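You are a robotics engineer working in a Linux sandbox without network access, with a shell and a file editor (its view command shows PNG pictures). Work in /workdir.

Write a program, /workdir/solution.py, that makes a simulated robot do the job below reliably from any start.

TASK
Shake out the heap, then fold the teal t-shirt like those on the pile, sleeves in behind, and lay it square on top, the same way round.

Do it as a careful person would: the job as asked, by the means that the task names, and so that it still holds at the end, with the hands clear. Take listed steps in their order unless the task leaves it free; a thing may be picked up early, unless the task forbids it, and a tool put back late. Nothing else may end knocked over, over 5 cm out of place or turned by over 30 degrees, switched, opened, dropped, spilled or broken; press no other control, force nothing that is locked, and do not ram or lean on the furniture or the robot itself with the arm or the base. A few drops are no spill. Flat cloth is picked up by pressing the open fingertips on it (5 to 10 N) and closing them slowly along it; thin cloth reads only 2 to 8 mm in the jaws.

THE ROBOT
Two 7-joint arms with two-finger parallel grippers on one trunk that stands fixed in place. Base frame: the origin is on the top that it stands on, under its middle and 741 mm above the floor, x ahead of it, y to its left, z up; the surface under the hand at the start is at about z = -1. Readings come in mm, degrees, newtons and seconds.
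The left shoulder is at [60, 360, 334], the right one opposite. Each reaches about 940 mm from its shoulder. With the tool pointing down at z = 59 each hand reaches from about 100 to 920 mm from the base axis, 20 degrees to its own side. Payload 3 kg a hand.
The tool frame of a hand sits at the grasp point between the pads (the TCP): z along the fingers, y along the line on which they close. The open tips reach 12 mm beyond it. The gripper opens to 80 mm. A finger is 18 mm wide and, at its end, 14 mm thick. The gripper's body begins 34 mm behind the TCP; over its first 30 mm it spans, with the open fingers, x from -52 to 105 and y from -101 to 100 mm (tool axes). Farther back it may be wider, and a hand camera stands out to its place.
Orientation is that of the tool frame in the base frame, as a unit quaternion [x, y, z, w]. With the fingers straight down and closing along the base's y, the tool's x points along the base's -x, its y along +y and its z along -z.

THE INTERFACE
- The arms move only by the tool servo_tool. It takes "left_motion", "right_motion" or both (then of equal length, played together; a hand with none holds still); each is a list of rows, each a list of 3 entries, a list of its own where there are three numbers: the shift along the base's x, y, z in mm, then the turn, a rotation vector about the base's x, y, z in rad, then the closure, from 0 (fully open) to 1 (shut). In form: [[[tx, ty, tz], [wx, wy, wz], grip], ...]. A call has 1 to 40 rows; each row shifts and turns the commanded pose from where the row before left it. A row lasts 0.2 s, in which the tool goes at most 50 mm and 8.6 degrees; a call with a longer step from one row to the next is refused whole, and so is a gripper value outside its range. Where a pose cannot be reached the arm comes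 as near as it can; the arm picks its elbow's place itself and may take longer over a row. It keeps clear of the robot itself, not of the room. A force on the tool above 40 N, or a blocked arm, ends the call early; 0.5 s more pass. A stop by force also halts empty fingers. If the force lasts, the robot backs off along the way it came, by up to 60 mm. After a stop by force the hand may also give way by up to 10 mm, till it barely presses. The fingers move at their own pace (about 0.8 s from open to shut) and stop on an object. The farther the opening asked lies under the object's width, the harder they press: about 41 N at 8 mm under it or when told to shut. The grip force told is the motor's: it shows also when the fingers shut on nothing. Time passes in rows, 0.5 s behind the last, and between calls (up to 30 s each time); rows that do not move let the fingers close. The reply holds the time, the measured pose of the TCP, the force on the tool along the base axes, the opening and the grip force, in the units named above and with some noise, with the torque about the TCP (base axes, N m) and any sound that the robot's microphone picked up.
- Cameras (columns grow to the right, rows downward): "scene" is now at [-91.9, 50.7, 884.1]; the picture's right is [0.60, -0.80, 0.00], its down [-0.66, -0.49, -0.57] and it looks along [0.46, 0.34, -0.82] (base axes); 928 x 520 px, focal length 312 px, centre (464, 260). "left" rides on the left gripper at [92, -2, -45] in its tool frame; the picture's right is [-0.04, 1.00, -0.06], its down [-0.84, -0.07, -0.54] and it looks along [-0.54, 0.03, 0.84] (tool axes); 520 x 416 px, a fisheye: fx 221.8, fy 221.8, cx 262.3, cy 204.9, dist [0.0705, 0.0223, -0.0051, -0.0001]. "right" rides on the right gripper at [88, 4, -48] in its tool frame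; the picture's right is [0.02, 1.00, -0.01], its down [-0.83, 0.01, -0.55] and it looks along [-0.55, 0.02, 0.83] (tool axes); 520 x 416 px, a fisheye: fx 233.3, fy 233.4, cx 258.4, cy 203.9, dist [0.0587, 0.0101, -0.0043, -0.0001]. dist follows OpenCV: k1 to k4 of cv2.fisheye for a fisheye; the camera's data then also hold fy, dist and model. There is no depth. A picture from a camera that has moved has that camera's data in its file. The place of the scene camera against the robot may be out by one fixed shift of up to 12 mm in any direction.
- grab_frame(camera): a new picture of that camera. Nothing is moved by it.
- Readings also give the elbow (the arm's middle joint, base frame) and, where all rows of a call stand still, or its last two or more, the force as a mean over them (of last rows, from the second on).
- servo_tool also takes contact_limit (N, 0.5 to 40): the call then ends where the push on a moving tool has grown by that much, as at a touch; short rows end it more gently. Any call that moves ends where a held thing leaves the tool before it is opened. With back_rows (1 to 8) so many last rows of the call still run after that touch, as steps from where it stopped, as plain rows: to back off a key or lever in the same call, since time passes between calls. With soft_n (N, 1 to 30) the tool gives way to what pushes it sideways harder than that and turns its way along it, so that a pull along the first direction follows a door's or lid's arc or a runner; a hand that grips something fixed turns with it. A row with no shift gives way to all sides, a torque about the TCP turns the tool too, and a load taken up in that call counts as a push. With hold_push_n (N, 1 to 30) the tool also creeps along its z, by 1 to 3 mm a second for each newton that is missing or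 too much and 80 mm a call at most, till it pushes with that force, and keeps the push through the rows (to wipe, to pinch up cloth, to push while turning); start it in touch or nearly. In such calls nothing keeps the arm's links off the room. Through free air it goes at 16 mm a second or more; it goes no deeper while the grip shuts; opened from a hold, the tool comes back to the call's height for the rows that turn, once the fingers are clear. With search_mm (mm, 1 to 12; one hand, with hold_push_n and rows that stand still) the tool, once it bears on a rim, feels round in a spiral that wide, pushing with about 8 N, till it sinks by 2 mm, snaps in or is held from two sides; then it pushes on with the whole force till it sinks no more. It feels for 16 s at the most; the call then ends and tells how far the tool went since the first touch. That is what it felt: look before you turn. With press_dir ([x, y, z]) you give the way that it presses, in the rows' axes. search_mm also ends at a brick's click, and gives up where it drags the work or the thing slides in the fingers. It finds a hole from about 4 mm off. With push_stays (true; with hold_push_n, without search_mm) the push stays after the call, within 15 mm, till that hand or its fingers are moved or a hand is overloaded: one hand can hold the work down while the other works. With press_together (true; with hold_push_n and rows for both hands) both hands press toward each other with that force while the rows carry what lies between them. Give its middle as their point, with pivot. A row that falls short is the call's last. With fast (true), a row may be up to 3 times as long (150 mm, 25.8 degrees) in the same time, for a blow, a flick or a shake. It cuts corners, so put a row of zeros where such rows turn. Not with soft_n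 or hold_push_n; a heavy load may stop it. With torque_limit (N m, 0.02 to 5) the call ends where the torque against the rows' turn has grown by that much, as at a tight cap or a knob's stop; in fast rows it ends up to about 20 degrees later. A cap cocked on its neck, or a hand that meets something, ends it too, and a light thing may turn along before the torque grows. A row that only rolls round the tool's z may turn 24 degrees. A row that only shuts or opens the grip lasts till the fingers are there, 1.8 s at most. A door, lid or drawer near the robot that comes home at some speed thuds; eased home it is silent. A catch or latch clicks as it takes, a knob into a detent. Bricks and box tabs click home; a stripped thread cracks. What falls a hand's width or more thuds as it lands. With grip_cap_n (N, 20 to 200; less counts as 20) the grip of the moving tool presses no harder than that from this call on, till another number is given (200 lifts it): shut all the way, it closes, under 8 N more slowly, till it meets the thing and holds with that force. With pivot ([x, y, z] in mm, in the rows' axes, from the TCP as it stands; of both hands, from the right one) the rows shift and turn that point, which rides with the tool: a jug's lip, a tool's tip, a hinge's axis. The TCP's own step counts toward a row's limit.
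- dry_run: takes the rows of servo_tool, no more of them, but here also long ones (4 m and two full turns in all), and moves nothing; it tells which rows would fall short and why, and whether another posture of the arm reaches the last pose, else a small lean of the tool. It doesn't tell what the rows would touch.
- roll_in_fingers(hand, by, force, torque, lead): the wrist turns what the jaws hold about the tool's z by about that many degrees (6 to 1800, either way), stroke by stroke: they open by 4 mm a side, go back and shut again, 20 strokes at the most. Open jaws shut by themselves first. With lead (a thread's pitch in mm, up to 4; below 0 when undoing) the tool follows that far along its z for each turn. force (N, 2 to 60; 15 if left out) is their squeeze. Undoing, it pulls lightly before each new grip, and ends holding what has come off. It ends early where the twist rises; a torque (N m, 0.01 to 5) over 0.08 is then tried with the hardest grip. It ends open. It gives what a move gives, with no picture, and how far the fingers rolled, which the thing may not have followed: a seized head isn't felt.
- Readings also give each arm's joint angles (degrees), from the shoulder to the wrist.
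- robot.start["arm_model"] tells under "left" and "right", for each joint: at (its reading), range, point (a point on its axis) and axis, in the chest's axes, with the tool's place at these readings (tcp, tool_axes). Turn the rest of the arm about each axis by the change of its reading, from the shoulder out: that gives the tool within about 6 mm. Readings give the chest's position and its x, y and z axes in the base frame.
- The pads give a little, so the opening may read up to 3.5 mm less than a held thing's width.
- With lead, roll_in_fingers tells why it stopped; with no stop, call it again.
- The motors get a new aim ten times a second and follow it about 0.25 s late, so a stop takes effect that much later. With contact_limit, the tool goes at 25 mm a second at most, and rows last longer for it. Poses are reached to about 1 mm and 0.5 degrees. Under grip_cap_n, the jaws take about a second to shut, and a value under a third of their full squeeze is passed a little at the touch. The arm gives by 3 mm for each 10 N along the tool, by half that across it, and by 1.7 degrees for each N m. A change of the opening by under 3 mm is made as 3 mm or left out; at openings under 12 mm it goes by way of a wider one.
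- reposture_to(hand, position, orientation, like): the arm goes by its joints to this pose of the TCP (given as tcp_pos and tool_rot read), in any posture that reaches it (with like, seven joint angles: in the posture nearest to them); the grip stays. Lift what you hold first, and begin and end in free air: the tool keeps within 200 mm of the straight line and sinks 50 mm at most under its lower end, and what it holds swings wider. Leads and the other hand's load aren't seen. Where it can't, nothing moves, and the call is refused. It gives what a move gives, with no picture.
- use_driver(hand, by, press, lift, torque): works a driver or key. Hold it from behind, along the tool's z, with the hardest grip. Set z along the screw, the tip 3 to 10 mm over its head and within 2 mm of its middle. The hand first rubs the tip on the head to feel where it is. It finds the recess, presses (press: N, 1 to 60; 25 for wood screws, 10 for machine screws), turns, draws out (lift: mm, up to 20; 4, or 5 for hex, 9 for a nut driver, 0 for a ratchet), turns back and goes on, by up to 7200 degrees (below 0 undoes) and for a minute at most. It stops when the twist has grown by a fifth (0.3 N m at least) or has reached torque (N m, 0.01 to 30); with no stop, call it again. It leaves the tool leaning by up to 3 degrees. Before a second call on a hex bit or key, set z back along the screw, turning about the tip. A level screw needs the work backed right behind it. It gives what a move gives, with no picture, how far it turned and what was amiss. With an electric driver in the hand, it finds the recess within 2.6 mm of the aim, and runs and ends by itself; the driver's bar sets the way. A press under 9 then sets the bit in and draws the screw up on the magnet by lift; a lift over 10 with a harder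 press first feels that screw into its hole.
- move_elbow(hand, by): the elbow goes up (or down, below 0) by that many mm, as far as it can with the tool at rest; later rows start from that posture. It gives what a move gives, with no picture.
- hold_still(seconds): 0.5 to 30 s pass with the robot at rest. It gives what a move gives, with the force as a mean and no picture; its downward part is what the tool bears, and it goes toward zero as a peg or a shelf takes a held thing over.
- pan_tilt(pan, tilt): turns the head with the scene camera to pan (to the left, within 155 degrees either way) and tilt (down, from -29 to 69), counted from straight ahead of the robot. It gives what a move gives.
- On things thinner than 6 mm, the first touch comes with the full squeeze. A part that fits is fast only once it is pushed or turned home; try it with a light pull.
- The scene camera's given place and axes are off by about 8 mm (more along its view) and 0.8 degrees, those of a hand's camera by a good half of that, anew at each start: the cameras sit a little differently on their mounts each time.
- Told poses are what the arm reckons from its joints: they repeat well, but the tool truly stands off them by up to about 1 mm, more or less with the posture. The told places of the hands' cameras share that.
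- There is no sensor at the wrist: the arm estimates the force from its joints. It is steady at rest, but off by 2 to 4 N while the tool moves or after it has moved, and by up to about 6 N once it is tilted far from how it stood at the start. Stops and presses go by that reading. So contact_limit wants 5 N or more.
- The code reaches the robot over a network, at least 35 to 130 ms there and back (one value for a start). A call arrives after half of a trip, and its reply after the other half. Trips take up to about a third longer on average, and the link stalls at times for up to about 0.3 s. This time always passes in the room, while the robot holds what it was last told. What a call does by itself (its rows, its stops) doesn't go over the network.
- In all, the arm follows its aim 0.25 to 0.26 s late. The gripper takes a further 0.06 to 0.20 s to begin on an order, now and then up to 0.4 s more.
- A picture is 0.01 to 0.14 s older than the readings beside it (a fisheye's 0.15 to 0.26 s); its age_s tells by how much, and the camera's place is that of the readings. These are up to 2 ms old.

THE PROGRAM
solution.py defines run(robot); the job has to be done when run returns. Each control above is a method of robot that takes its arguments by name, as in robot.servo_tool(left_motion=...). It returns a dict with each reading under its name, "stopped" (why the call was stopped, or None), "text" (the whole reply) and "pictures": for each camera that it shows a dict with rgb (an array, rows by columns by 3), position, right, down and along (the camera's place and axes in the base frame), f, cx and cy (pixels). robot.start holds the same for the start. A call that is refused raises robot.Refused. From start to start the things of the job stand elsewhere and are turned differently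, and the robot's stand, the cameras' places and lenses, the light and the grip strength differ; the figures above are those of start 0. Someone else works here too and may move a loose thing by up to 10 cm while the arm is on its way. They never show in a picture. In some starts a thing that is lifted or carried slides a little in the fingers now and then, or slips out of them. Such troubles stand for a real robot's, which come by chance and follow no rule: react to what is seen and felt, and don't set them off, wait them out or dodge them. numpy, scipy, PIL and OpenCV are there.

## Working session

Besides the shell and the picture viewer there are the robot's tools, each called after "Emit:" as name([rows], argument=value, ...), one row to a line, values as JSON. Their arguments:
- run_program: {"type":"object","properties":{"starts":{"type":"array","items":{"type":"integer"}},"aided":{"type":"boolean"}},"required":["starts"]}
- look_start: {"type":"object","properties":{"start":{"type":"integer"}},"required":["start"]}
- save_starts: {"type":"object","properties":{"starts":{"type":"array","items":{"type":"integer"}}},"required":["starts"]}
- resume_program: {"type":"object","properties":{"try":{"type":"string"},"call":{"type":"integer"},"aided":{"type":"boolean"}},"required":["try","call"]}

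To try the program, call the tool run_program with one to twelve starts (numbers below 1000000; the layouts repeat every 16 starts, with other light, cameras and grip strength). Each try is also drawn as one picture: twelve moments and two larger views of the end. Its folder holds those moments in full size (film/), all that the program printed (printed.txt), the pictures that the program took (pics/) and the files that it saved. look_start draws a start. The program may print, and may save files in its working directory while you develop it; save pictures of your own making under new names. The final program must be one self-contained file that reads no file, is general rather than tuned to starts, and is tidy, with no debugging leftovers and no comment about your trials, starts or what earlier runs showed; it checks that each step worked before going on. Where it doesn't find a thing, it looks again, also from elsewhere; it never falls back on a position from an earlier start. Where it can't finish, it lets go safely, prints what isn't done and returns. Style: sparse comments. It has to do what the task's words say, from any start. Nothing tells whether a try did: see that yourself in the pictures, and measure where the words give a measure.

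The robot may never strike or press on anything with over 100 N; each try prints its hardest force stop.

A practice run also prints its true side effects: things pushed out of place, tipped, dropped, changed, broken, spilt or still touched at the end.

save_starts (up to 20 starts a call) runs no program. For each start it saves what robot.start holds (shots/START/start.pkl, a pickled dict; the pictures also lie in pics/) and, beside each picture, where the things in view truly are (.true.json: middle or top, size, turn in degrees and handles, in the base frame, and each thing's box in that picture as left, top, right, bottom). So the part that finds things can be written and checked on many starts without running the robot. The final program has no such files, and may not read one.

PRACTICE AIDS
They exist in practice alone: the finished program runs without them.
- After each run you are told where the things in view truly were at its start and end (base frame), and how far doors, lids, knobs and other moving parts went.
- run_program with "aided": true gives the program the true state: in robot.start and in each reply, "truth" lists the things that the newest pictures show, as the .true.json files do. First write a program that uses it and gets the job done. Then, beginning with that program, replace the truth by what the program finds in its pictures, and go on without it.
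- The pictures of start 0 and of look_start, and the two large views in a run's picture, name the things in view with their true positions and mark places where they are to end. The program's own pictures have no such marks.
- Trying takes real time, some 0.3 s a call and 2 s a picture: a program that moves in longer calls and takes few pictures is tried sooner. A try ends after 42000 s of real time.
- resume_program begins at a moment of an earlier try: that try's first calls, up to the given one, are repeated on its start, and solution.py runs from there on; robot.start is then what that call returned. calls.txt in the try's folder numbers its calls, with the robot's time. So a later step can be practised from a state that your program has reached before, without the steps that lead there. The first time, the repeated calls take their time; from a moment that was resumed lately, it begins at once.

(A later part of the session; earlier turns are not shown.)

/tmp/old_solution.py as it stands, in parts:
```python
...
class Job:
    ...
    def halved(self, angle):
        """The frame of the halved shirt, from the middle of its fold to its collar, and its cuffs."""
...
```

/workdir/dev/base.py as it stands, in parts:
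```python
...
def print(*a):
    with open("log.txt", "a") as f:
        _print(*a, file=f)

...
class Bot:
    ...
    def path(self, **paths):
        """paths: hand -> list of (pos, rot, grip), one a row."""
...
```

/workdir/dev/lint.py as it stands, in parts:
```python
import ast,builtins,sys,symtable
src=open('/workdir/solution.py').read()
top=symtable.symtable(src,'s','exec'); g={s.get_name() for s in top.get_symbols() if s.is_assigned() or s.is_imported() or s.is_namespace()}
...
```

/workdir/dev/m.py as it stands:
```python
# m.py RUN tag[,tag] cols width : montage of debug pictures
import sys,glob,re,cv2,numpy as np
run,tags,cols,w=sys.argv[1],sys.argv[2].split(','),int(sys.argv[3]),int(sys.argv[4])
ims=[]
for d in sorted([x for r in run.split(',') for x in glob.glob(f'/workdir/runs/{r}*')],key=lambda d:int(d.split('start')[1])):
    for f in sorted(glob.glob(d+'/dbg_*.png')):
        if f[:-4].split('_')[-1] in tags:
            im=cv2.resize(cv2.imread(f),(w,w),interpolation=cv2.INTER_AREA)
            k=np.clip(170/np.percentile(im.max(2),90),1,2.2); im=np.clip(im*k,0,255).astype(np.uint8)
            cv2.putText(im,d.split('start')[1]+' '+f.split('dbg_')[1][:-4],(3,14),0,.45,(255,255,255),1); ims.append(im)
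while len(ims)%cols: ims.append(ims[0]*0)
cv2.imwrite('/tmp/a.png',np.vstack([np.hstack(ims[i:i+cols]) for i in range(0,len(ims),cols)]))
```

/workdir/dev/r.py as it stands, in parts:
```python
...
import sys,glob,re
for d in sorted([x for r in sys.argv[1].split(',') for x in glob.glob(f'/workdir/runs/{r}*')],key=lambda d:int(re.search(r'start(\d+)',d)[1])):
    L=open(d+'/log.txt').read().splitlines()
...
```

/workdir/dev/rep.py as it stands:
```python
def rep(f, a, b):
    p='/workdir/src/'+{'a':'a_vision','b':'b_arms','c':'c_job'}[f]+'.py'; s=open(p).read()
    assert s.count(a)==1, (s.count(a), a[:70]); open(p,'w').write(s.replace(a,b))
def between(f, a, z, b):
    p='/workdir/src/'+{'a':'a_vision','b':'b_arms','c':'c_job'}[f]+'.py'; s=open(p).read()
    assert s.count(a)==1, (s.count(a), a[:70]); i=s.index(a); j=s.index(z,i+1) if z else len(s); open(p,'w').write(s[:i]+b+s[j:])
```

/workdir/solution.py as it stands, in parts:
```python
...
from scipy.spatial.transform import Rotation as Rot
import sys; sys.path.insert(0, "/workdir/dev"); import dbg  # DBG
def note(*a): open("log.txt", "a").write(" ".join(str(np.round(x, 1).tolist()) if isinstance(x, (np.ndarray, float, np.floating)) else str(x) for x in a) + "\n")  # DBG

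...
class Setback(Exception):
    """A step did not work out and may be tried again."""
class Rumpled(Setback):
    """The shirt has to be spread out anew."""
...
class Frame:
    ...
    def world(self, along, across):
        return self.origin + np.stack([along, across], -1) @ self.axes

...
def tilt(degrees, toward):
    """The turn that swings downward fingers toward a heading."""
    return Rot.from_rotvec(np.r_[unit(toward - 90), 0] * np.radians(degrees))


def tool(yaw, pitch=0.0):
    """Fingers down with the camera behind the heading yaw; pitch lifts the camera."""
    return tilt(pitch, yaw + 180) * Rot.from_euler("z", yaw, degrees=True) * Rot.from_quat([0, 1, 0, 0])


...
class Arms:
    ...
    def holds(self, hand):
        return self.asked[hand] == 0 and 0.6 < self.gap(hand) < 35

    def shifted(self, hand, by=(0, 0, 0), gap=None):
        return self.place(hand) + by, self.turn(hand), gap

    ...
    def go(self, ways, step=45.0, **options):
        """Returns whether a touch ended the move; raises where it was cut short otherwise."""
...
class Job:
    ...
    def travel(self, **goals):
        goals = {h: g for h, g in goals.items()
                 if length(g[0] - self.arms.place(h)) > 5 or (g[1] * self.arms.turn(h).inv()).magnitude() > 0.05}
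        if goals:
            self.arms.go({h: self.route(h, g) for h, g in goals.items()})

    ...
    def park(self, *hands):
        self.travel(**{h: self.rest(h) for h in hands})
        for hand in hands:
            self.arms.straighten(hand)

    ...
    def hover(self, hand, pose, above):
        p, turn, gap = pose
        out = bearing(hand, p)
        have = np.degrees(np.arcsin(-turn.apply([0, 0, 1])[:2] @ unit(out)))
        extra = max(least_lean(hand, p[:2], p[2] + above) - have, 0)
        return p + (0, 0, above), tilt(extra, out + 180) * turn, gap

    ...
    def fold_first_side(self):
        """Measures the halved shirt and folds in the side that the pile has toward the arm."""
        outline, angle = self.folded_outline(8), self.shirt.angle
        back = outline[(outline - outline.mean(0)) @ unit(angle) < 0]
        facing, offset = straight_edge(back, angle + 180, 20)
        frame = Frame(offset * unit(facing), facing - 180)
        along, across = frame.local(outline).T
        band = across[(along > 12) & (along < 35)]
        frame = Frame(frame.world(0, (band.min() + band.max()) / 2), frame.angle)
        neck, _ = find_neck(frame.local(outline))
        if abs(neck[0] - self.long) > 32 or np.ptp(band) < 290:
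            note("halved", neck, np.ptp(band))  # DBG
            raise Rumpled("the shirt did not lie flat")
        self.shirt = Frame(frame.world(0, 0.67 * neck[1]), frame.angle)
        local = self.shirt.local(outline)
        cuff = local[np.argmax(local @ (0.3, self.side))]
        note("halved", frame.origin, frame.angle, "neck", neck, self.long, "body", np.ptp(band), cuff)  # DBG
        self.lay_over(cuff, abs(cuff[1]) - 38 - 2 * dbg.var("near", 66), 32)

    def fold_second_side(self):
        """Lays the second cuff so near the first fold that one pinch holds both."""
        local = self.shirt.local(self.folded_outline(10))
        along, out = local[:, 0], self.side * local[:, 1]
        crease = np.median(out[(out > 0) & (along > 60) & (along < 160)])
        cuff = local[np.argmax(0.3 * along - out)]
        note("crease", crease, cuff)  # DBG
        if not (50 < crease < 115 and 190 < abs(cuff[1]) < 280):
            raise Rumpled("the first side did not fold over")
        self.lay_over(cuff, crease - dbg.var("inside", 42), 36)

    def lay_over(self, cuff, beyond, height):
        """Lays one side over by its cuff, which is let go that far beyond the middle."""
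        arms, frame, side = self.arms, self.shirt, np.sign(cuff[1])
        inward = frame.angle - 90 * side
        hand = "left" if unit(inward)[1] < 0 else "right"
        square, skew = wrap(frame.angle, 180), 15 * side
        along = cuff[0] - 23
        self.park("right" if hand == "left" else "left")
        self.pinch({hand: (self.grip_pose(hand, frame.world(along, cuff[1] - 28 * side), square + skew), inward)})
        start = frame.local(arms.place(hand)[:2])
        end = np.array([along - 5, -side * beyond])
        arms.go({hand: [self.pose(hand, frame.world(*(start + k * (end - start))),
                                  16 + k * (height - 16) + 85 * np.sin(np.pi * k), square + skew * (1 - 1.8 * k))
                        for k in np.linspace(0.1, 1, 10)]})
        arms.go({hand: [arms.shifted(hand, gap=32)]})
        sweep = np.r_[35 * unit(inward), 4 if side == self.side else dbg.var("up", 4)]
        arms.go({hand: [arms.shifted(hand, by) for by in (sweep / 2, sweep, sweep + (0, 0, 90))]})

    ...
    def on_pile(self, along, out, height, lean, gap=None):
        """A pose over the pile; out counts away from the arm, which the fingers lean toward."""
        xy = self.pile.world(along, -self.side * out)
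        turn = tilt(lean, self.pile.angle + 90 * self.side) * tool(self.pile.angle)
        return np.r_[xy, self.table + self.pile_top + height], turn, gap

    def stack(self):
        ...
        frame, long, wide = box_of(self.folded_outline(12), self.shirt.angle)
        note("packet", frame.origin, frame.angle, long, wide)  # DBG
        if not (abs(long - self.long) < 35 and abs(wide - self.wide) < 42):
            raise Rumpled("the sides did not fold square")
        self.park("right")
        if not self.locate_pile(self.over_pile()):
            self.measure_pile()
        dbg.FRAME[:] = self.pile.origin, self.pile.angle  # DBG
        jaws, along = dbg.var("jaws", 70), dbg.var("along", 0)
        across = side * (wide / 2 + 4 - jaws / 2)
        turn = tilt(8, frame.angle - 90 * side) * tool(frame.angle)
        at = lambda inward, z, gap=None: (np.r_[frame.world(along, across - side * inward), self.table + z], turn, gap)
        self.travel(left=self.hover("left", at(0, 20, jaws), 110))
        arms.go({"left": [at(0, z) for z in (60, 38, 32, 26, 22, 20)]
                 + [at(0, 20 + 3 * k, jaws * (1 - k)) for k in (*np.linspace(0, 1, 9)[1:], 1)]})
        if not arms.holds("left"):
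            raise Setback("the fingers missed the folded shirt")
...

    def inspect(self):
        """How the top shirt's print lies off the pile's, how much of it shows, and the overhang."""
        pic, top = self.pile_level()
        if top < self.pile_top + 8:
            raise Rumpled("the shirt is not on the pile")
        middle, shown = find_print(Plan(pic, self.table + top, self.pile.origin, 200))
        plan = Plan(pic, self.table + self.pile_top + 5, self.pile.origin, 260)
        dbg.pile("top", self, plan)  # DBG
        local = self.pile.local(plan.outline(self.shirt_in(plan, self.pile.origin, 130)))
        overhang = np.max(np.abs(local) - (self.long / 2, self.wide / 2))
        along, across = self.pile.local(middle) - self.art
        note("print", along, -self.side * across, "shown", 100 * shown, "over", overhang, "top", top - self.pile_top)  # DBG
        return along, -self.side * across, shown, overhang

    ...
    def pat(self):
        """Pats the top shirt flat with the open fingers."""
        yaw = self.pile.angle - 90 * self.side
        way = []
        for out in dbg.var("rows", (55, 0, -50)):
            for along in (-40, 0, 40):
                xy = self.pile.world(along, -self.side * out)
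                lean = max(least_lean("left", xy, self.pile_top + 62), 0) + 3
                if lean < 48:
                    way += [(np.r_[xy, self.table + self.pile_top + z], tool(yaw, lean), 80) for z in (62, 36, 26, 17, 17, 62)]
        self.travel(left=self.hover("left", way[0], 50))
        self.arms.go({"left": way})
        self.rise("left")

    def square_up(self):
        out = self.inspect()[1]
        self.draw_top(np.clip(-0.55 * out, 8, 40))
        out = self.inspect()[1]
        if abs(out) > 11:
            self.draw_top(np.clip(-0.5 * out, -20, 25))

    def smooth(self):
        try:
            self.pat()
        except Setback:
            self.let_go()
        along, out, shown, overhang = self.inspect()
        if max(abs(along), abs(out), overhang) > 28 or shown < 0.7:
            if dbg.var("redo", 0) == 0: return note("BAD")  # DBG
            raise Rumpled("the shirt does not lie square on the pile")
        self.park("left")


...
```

View /tmp/a.png

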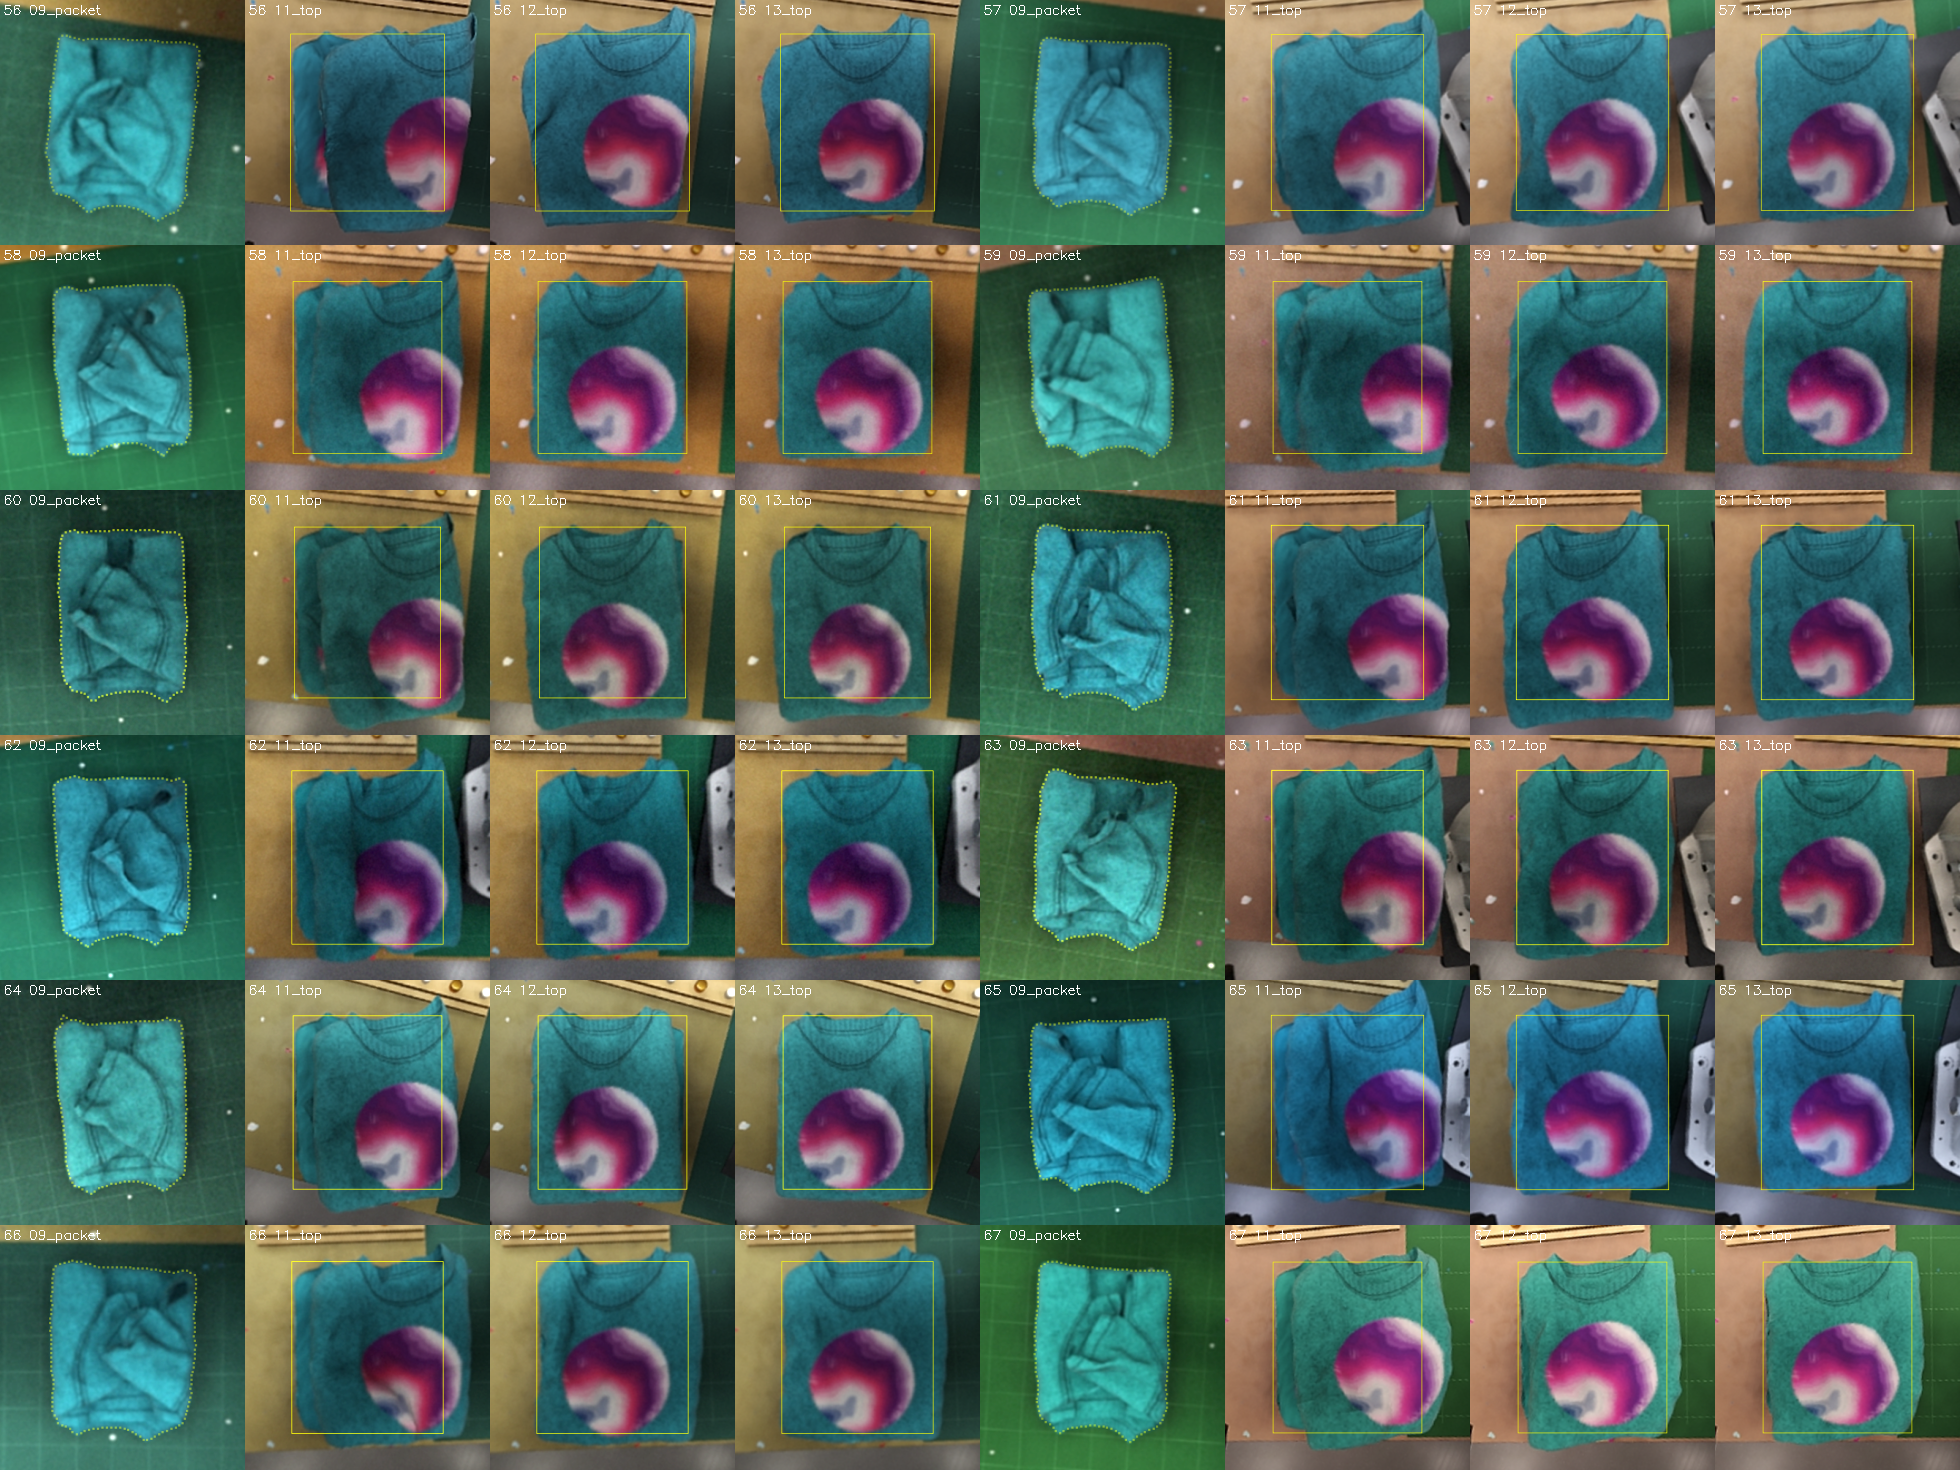

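```bash
cd /workdir && cat > dev/fin.py <<'E'
# fin.py RUN cols : last two left-hand pictures of each run, cropped
import sys,glob,re,cv2,numpy as np
ims=[]
for d in sorted([x for r in sys.argv[1].split(',') for x in glob.glob(f'/workdir/runs/{r}*')],key=lambda d:int(re.search(r'start(\d+)',d)[1])):
    f=sorted(glob.glob(d+'/dbg_*_top.png'))
    if not f: continue
    im=cv2.imread(f[-1]); k=np.clip(190/np.percentile(im[100:300,100:300].max(2),80),1,2.2); im=np.clip(im*k,0,255).astype(np.uint8)
    cv2.putText(im,d.split('start')[1],(3,14),0,.5,(255,255,255),1); ims.append(im)
c=int(sys.argv[2])
while len(ims)%c: ims.append(ims[0]*0)
cv2.imwrite('/tmp/a.png',np.vstack([np.hstack(ims[i:i+c]) for i in range(0,len(ims),c)]))
E
python3 dev/fin.py 060 4; python3 -c "
import cv2
im=cv2.imread('runs/060_start66/film.png'); print(im.shape); cv2.imwrite('/tmp/b.png',im[im.shape[0]*55//100:])"
```

```text
(1000, 1280, 3)
```

View /tmp/a.png

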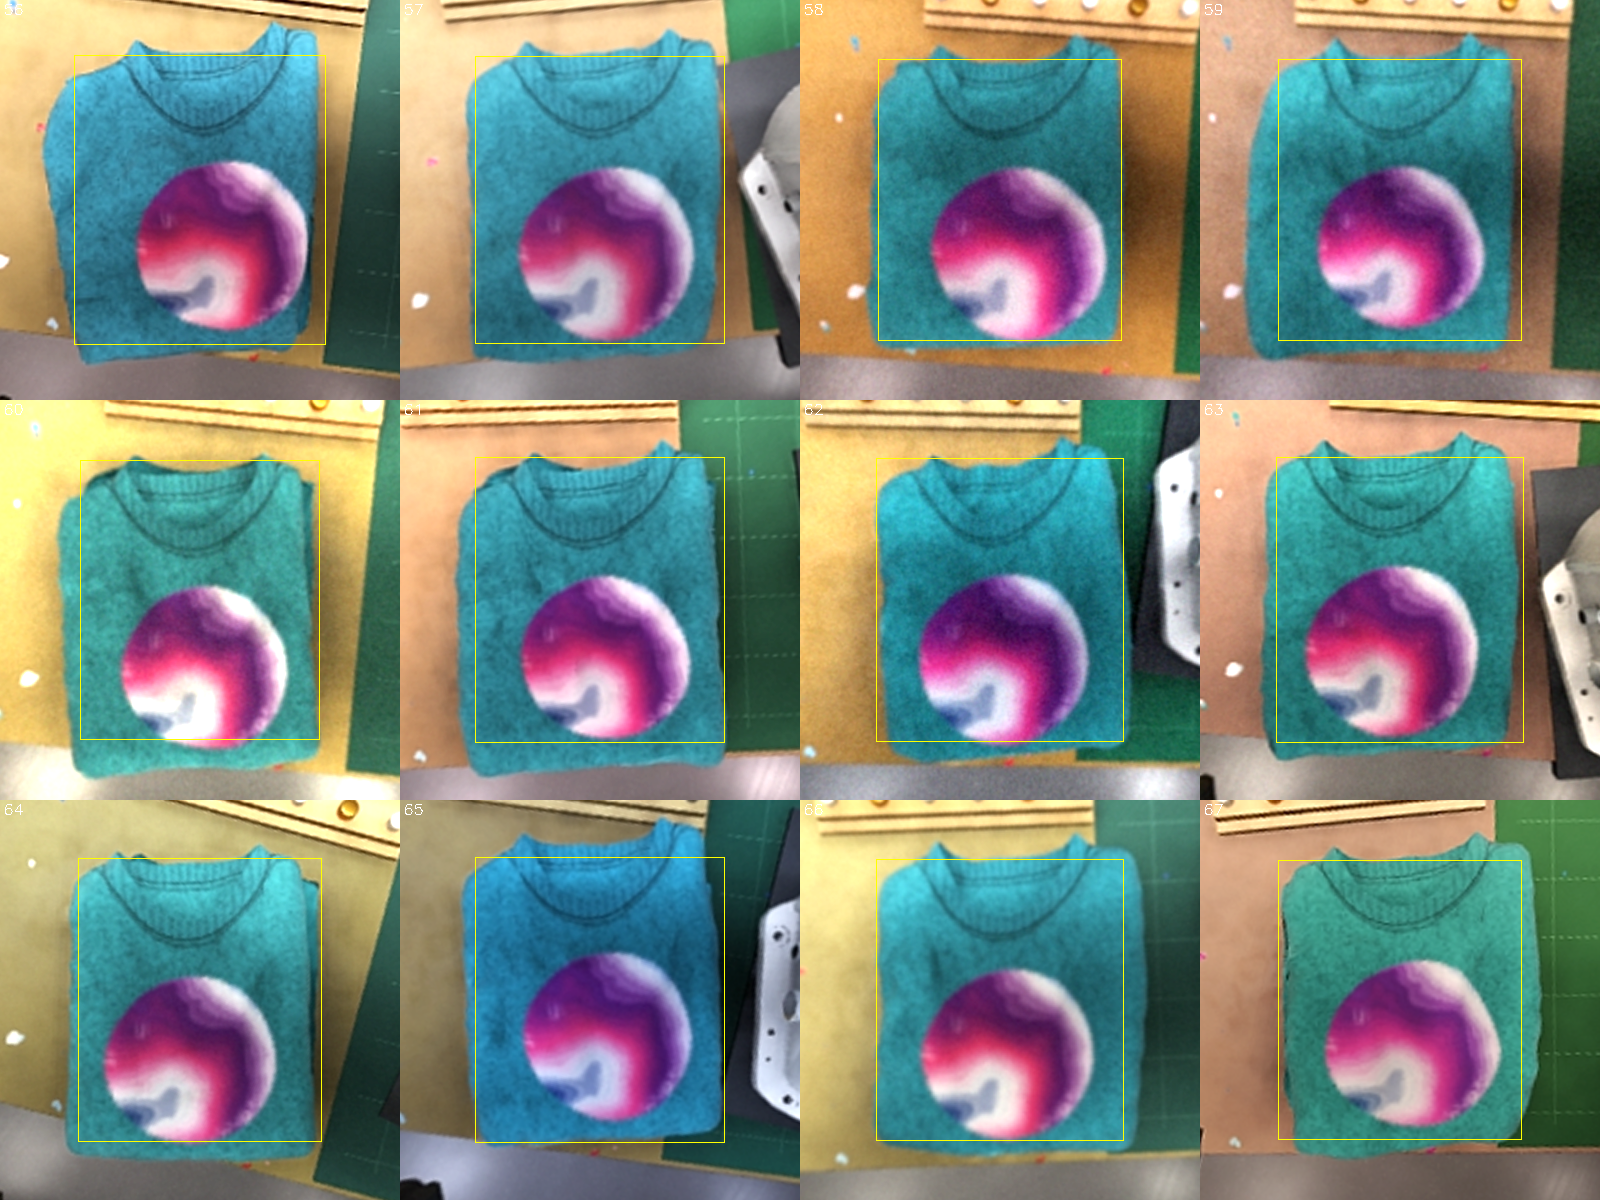

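View /tmp/b.png

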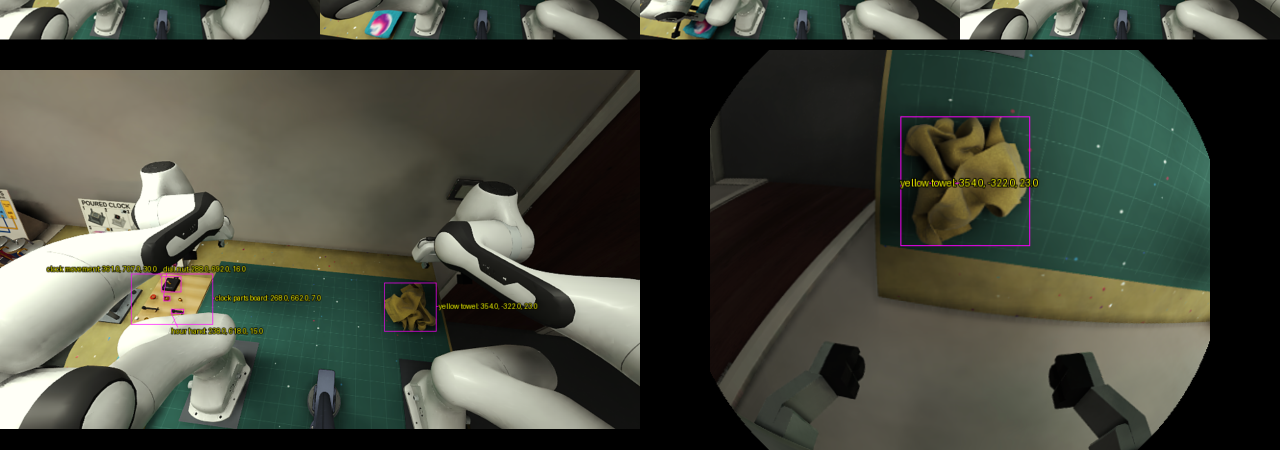

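```bash
cd /workdir && cat > /tmp/t.py <<'E'
import glob,re,numpy as np
R=[]
for d in sorted(glob.glob('/workdir/runs/059*')+glob.glob('/workdir/runs/060*')):
    s=open(d+'/log.txt').read()
    m=re.search(r'^crease (\S+)',s,re.M)
    if not m: continue
    h=list(map(float,re.findall(r'-?[\d.]+',re.search(r'^halved.*',s,re.M)[0])))
    near=float((re.search(r'VAR near (\d+)',s) or [0,66])[1])
    g=re.search(r'pinch<(fold_side|lay_over).* g([\d.]+)',s)[2]
    print(d[-2:],'near',near,'c1',m[1],'err',round(float(m[1])-near),'cuff',h[-2:],'neck',h[4],'body',h[6],'gap',g)
    R.append((float(m[1])-near,-h[-1]-235,h[4],near-75))
R=np.array(R); A=np.c_[R[:,1:],np.ones(len(R))]; c=np.linalg.lstsq(A,R[:,0],rcond=None)[0]; print(c,R[:,0].std(),(R[:,0]-A@c).std())
E
python3 /tmp/t.py; python3 dev/m.py 060 halved,side 6 320
```

```text
24 near 66.0 c1 68.9 err 3 cuff [119.4, -225.1] neck 3.4 body 319.5 gap 2.3
26 near 66.0 c1 64.4 err -2 cuff [105.4, -237.5] neck -8.8 body 346.5 gap 2.3
29 near 66.0 c1 67.1 err 1 cuff [110.0, -232.6] neck 2.3 body 328.9 gap 2.5
30 near 66.0 c1 72.1 err 6 cuff [121.8, -239.9] neck 8.8 body 325.0 gap 2.2
31 near 66.0 c1 64.1 err -2 cuff [107.4, -228.6] neck 6.9 body 328.4 gap 2.4
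32 near 66.0 c1 63.5 err -2 cuff [111.7, -239.3] neck -9.9 body 328.6 gap 2.7
33 near 66.0 c1 64.2 err -2 cuff [122.7, -236.4] neck 7.0 body 329.0 gap 3.2
34 near 66.0 c1 56.7 err -9 cuff [122.2, -231.5] neck 3.6 body 330.0 gap 3.8
35 near 66.0 c1 64.5 err -2 cuff [112.7, -219.2] neck 3.9 body 332.2 gap 7.0
37 near 66.0 c1 76.2 err 10 cuff [114.9, -233.6] neck 4.7 body 332.3 gap 6.4
52 near 66.0 c1 65.2 err -1 cuff [115.8, -232.3] neck 7.2 body 331.3 gap 3.4
56 near 80.0 c1 94.2 err 14 cuff [120.9, -236.6] neck 7.6 body 337.1 gap 2.9
57 near 88.0 c1 88.2 err 0 cuff [108.5, -227.4] neck 1.5 body 327.5 gap 3.4
58 near 80.0 c1 80.0 err 0 cuff [107.4, -242.8] neck 3.1 body 330.5 gap 2.7
59 near 88.0 c1 101.5 err 14 cuff [109.0, -238.9] neck -2.3 body 330.7 gap 2.4
60 near 80.0 c1 82.7 err 3 cuff [103.8, -230.2] neck 4.6 body 328.2 gap 2.5
61 near 88.0 c1 95.2 err 7 cuff [104.7, -243.4] neck -10.9 body 339.3 gap 2.9
62 near 80.0 c1 72.4 err -8 cuff [124.1, -241.0] neck 10.8 body 332.5 gap 3.2
63 near 88.0 c1 89.3 err 1 cuff [115.6, -236.2] neck 10.1 body 330.5 gap 2.9
64 near 80.0 c1 80.5 err 0 cuff [109.5, -233.7] neck 1.8 body 333.7 gap 3.4
65 near 88.0 c1 101.9 err 14 cuff [102.7, -229.5] neck -1.0 body 331.5 gap 2.6
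66 near 80.0 c1 81.0 err 1 cuff [108.1, -234.7] neck 4.4 body 335.7 gap 3.4
67 near 88.0 c1 82.7 err -5 cuff [114.7, -234.4] neck 0.2 body 327.8 gap 2.9
[ 0.00219188 -0.08100999  0.2030029   1.97812346] 6.2638972148000915 5.924849294845348
```

View /tmp/a.png

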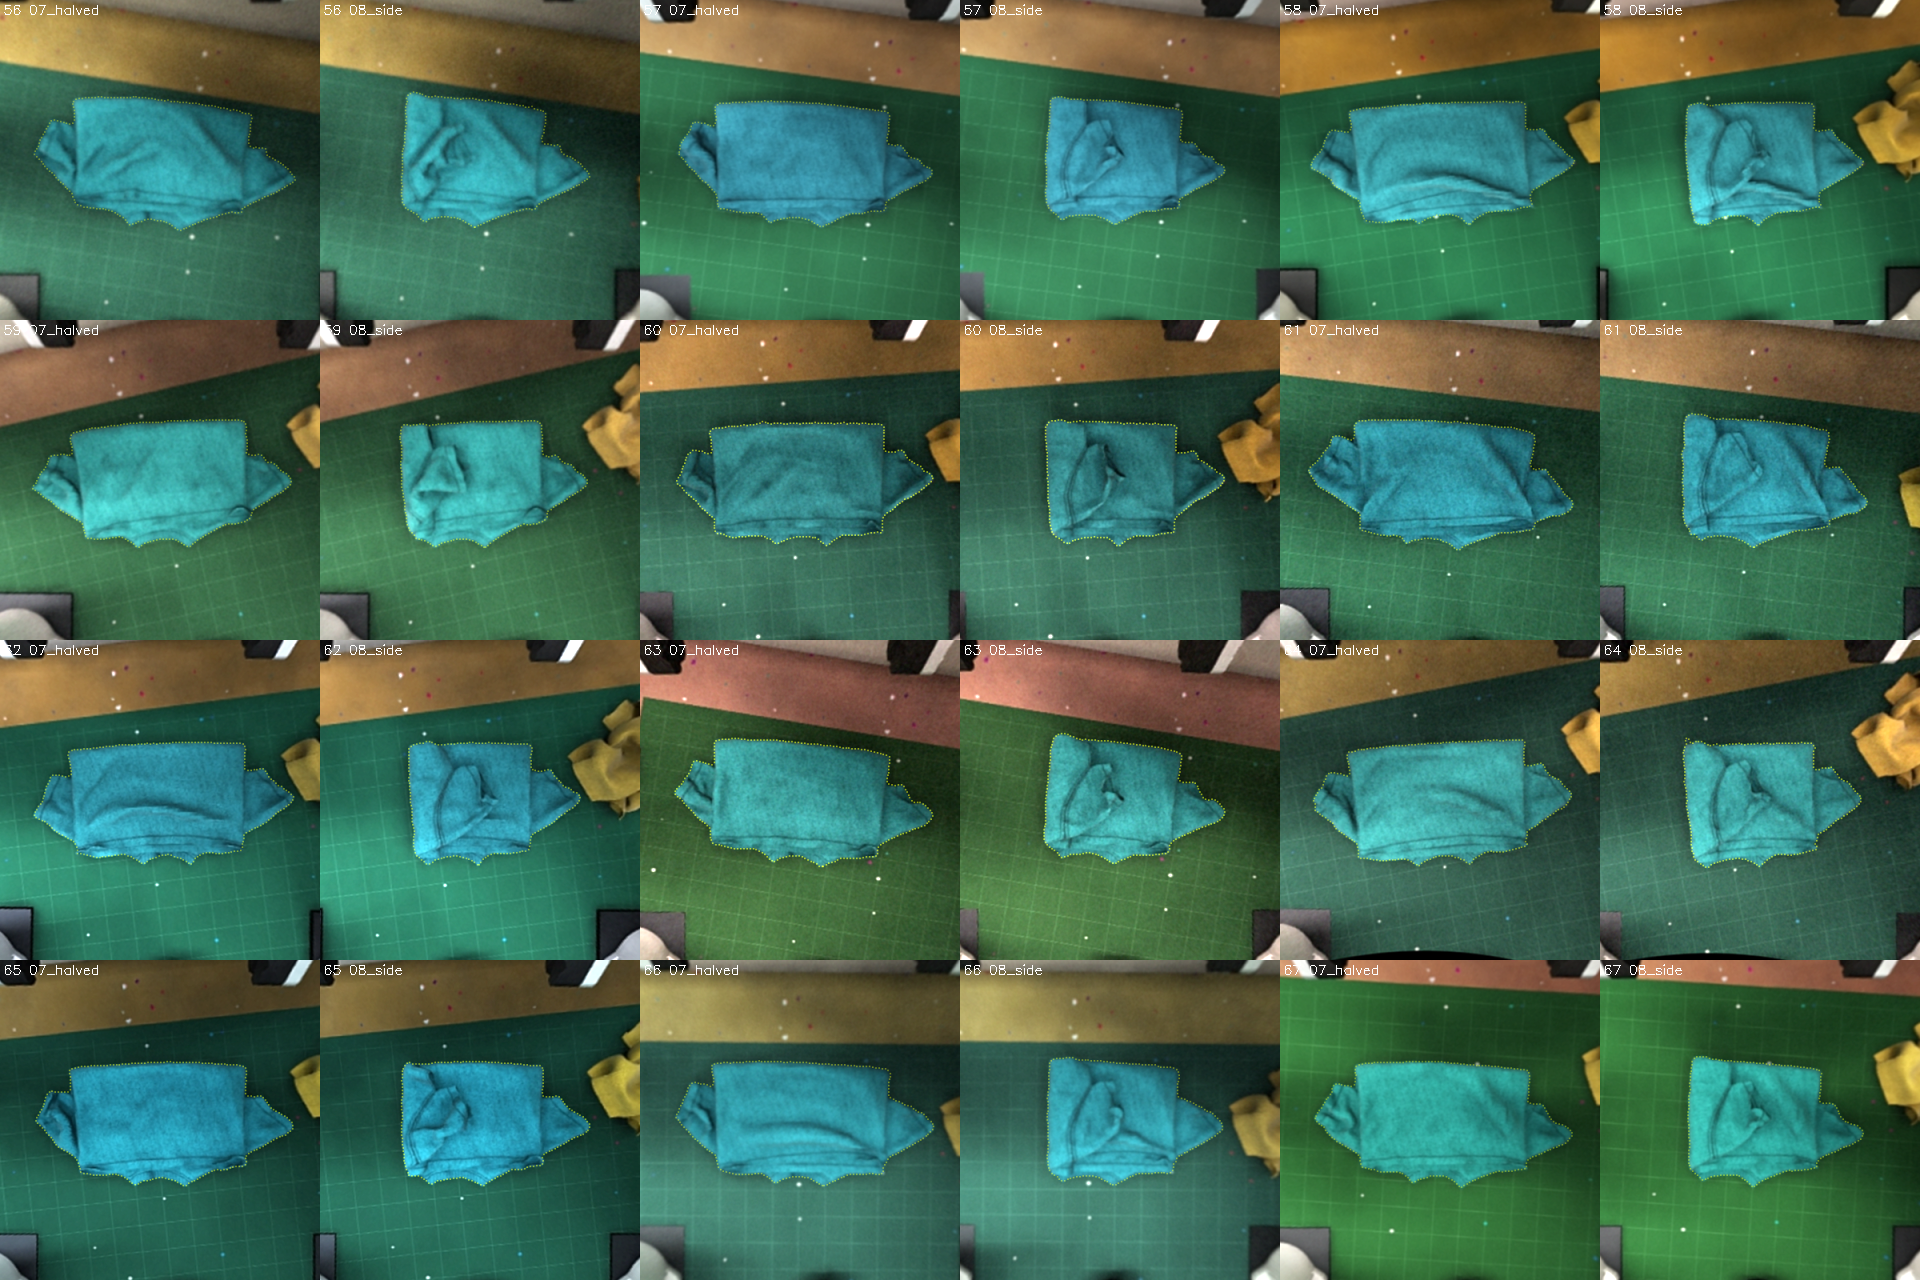

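```bash
cd /workdir && cat > /tmp/e.py <<'E'
import sys; sys.path.insert(0,'/workdir/dev')
from rep import *
rep('c','self.lay_over(cuff, abs(cuff[1]) - 38 - 2 * dbg.var("near", 66), 32)','crease = self.wide / 2 - dbg.var("near", 13)\n        self.lay_over(cuff, abs(cuff[1]) - 38 - 2 * crease, 32, dbg.var("up1", 0))')
rep('c','self.lay_over(cuff, crease - dbg.var("inside", 42), 36)','self.lay_over(cuff, crease - dbg.var("inside", 48), 36, dbg.var("up2", 14))')
rep('c','def lay_over(self, cuff, beyond, height):','def lay_over(self, cuff, beyond, height, climb):')
rep('c','4 if side == self.side else dbg.var("up", 4)]','climb]')
between('c','''        jaws, along = dbg.var("jaws", 70)''','''    def inspect''','''        jaws = 70
        across = side * (wide / 2 + 4 - jaws / 2)
        turn = tilt(8, frame.angle - 90 * side) * tool(frame.angle)
        at = lambda inward, z, gap=None: (np.r_[frame.world(0, across - side * inward), self.table + z], turn, gap)
        self.travel(left=self.hover("left", at(0, 20, jaws), 110))
        arms.go({"left": [at(0, z) for z in (60, 38, 32, 26, 22, 20)]
                 + [at(0, 20 + 3 * k, jaws * (1 - k)) for k in (*np.linspace(0, 1, 9)[1:], 1)]})
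        if not arms.holds("left"):
            raise Setback("the fingers missed the folded shirt")
        arms.go({"left": [self.hover("left", at(*p), 0) for p in ((2, 50), (14, 85), (36, 120), (61, 145), (70, 280))]})
        self.lay_on_pile()

    def lay_on_pile(self):
        """Sets the hanging edge on the pile's near side and tips the held edge over to the far side."""
        def way(*stops):
            return {"left": [self.on_pile(dbg.var("skew", 0.07) * out - 2, out, z, lean) for out, z, lean in stops]}

        arms = self.arms
        self.travel(left=self.hover("left", self.on_pile(0, 90, 260, 0), 0))
        arms.go(way((4, 230, 35), (-26, 210, 45), (-56, 190, 55), (-81, 170, 60)))
        arms.state = self.robot.hold_still(seconds=0.8)
        arms.go(way((-81, 145, 60), (-81, 128, 60), (-68, 120, 60), (-46, 115, 60), (-21, 105, 58),
                    (4, 88, 54), (19, 70, 50), (29, 55, 46), (34, 44, 42)))
        arms.go({"left": [arms.shifted("left", gap=48)]})
        arms.go(way((54, 48, 40), (84, 55, 40), (104, 110, 30)))

''')
rep('c','if abs(out) > 11:','if abs(out) > 17:')
rep('c','''            raise Rumpled("the shirt does not lie square on the pile")
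        self.park("left")
''','''            raise Rumpled("the shirt does not lie square on the pile")
''')
rep('c','dbg.var("rows", (55, 0, -50))','(55, 0, -50)')
rep('c','100 * shown,','float(100 * shown),')
E
python3 /tmp/e.py; cat > dev/clean.py <<'E'
import re,ast
s=''.join(open(f'/workdir/src/{n}.py').read() for n in ('a_vision','b_arms','c_job'))
s=''.join(l for l in s.splitlines(True) if '# DBG' not in l)
s=re.sub(r'dbg\.var\("\w+", ([^()]*)\)',r'\1',s)
assert 'dbg' not in s and 'note(' not in s
ast.parse(s); open('/workdir/solution.py','w').write(s); print(len(s.splitlines()),'lines, longest',max(map(len,s.splitlines())))
E
python3 dev/clean.py; python3 dev/lint.py
```

```text
996 lines, longest 127
unused globals set()
```

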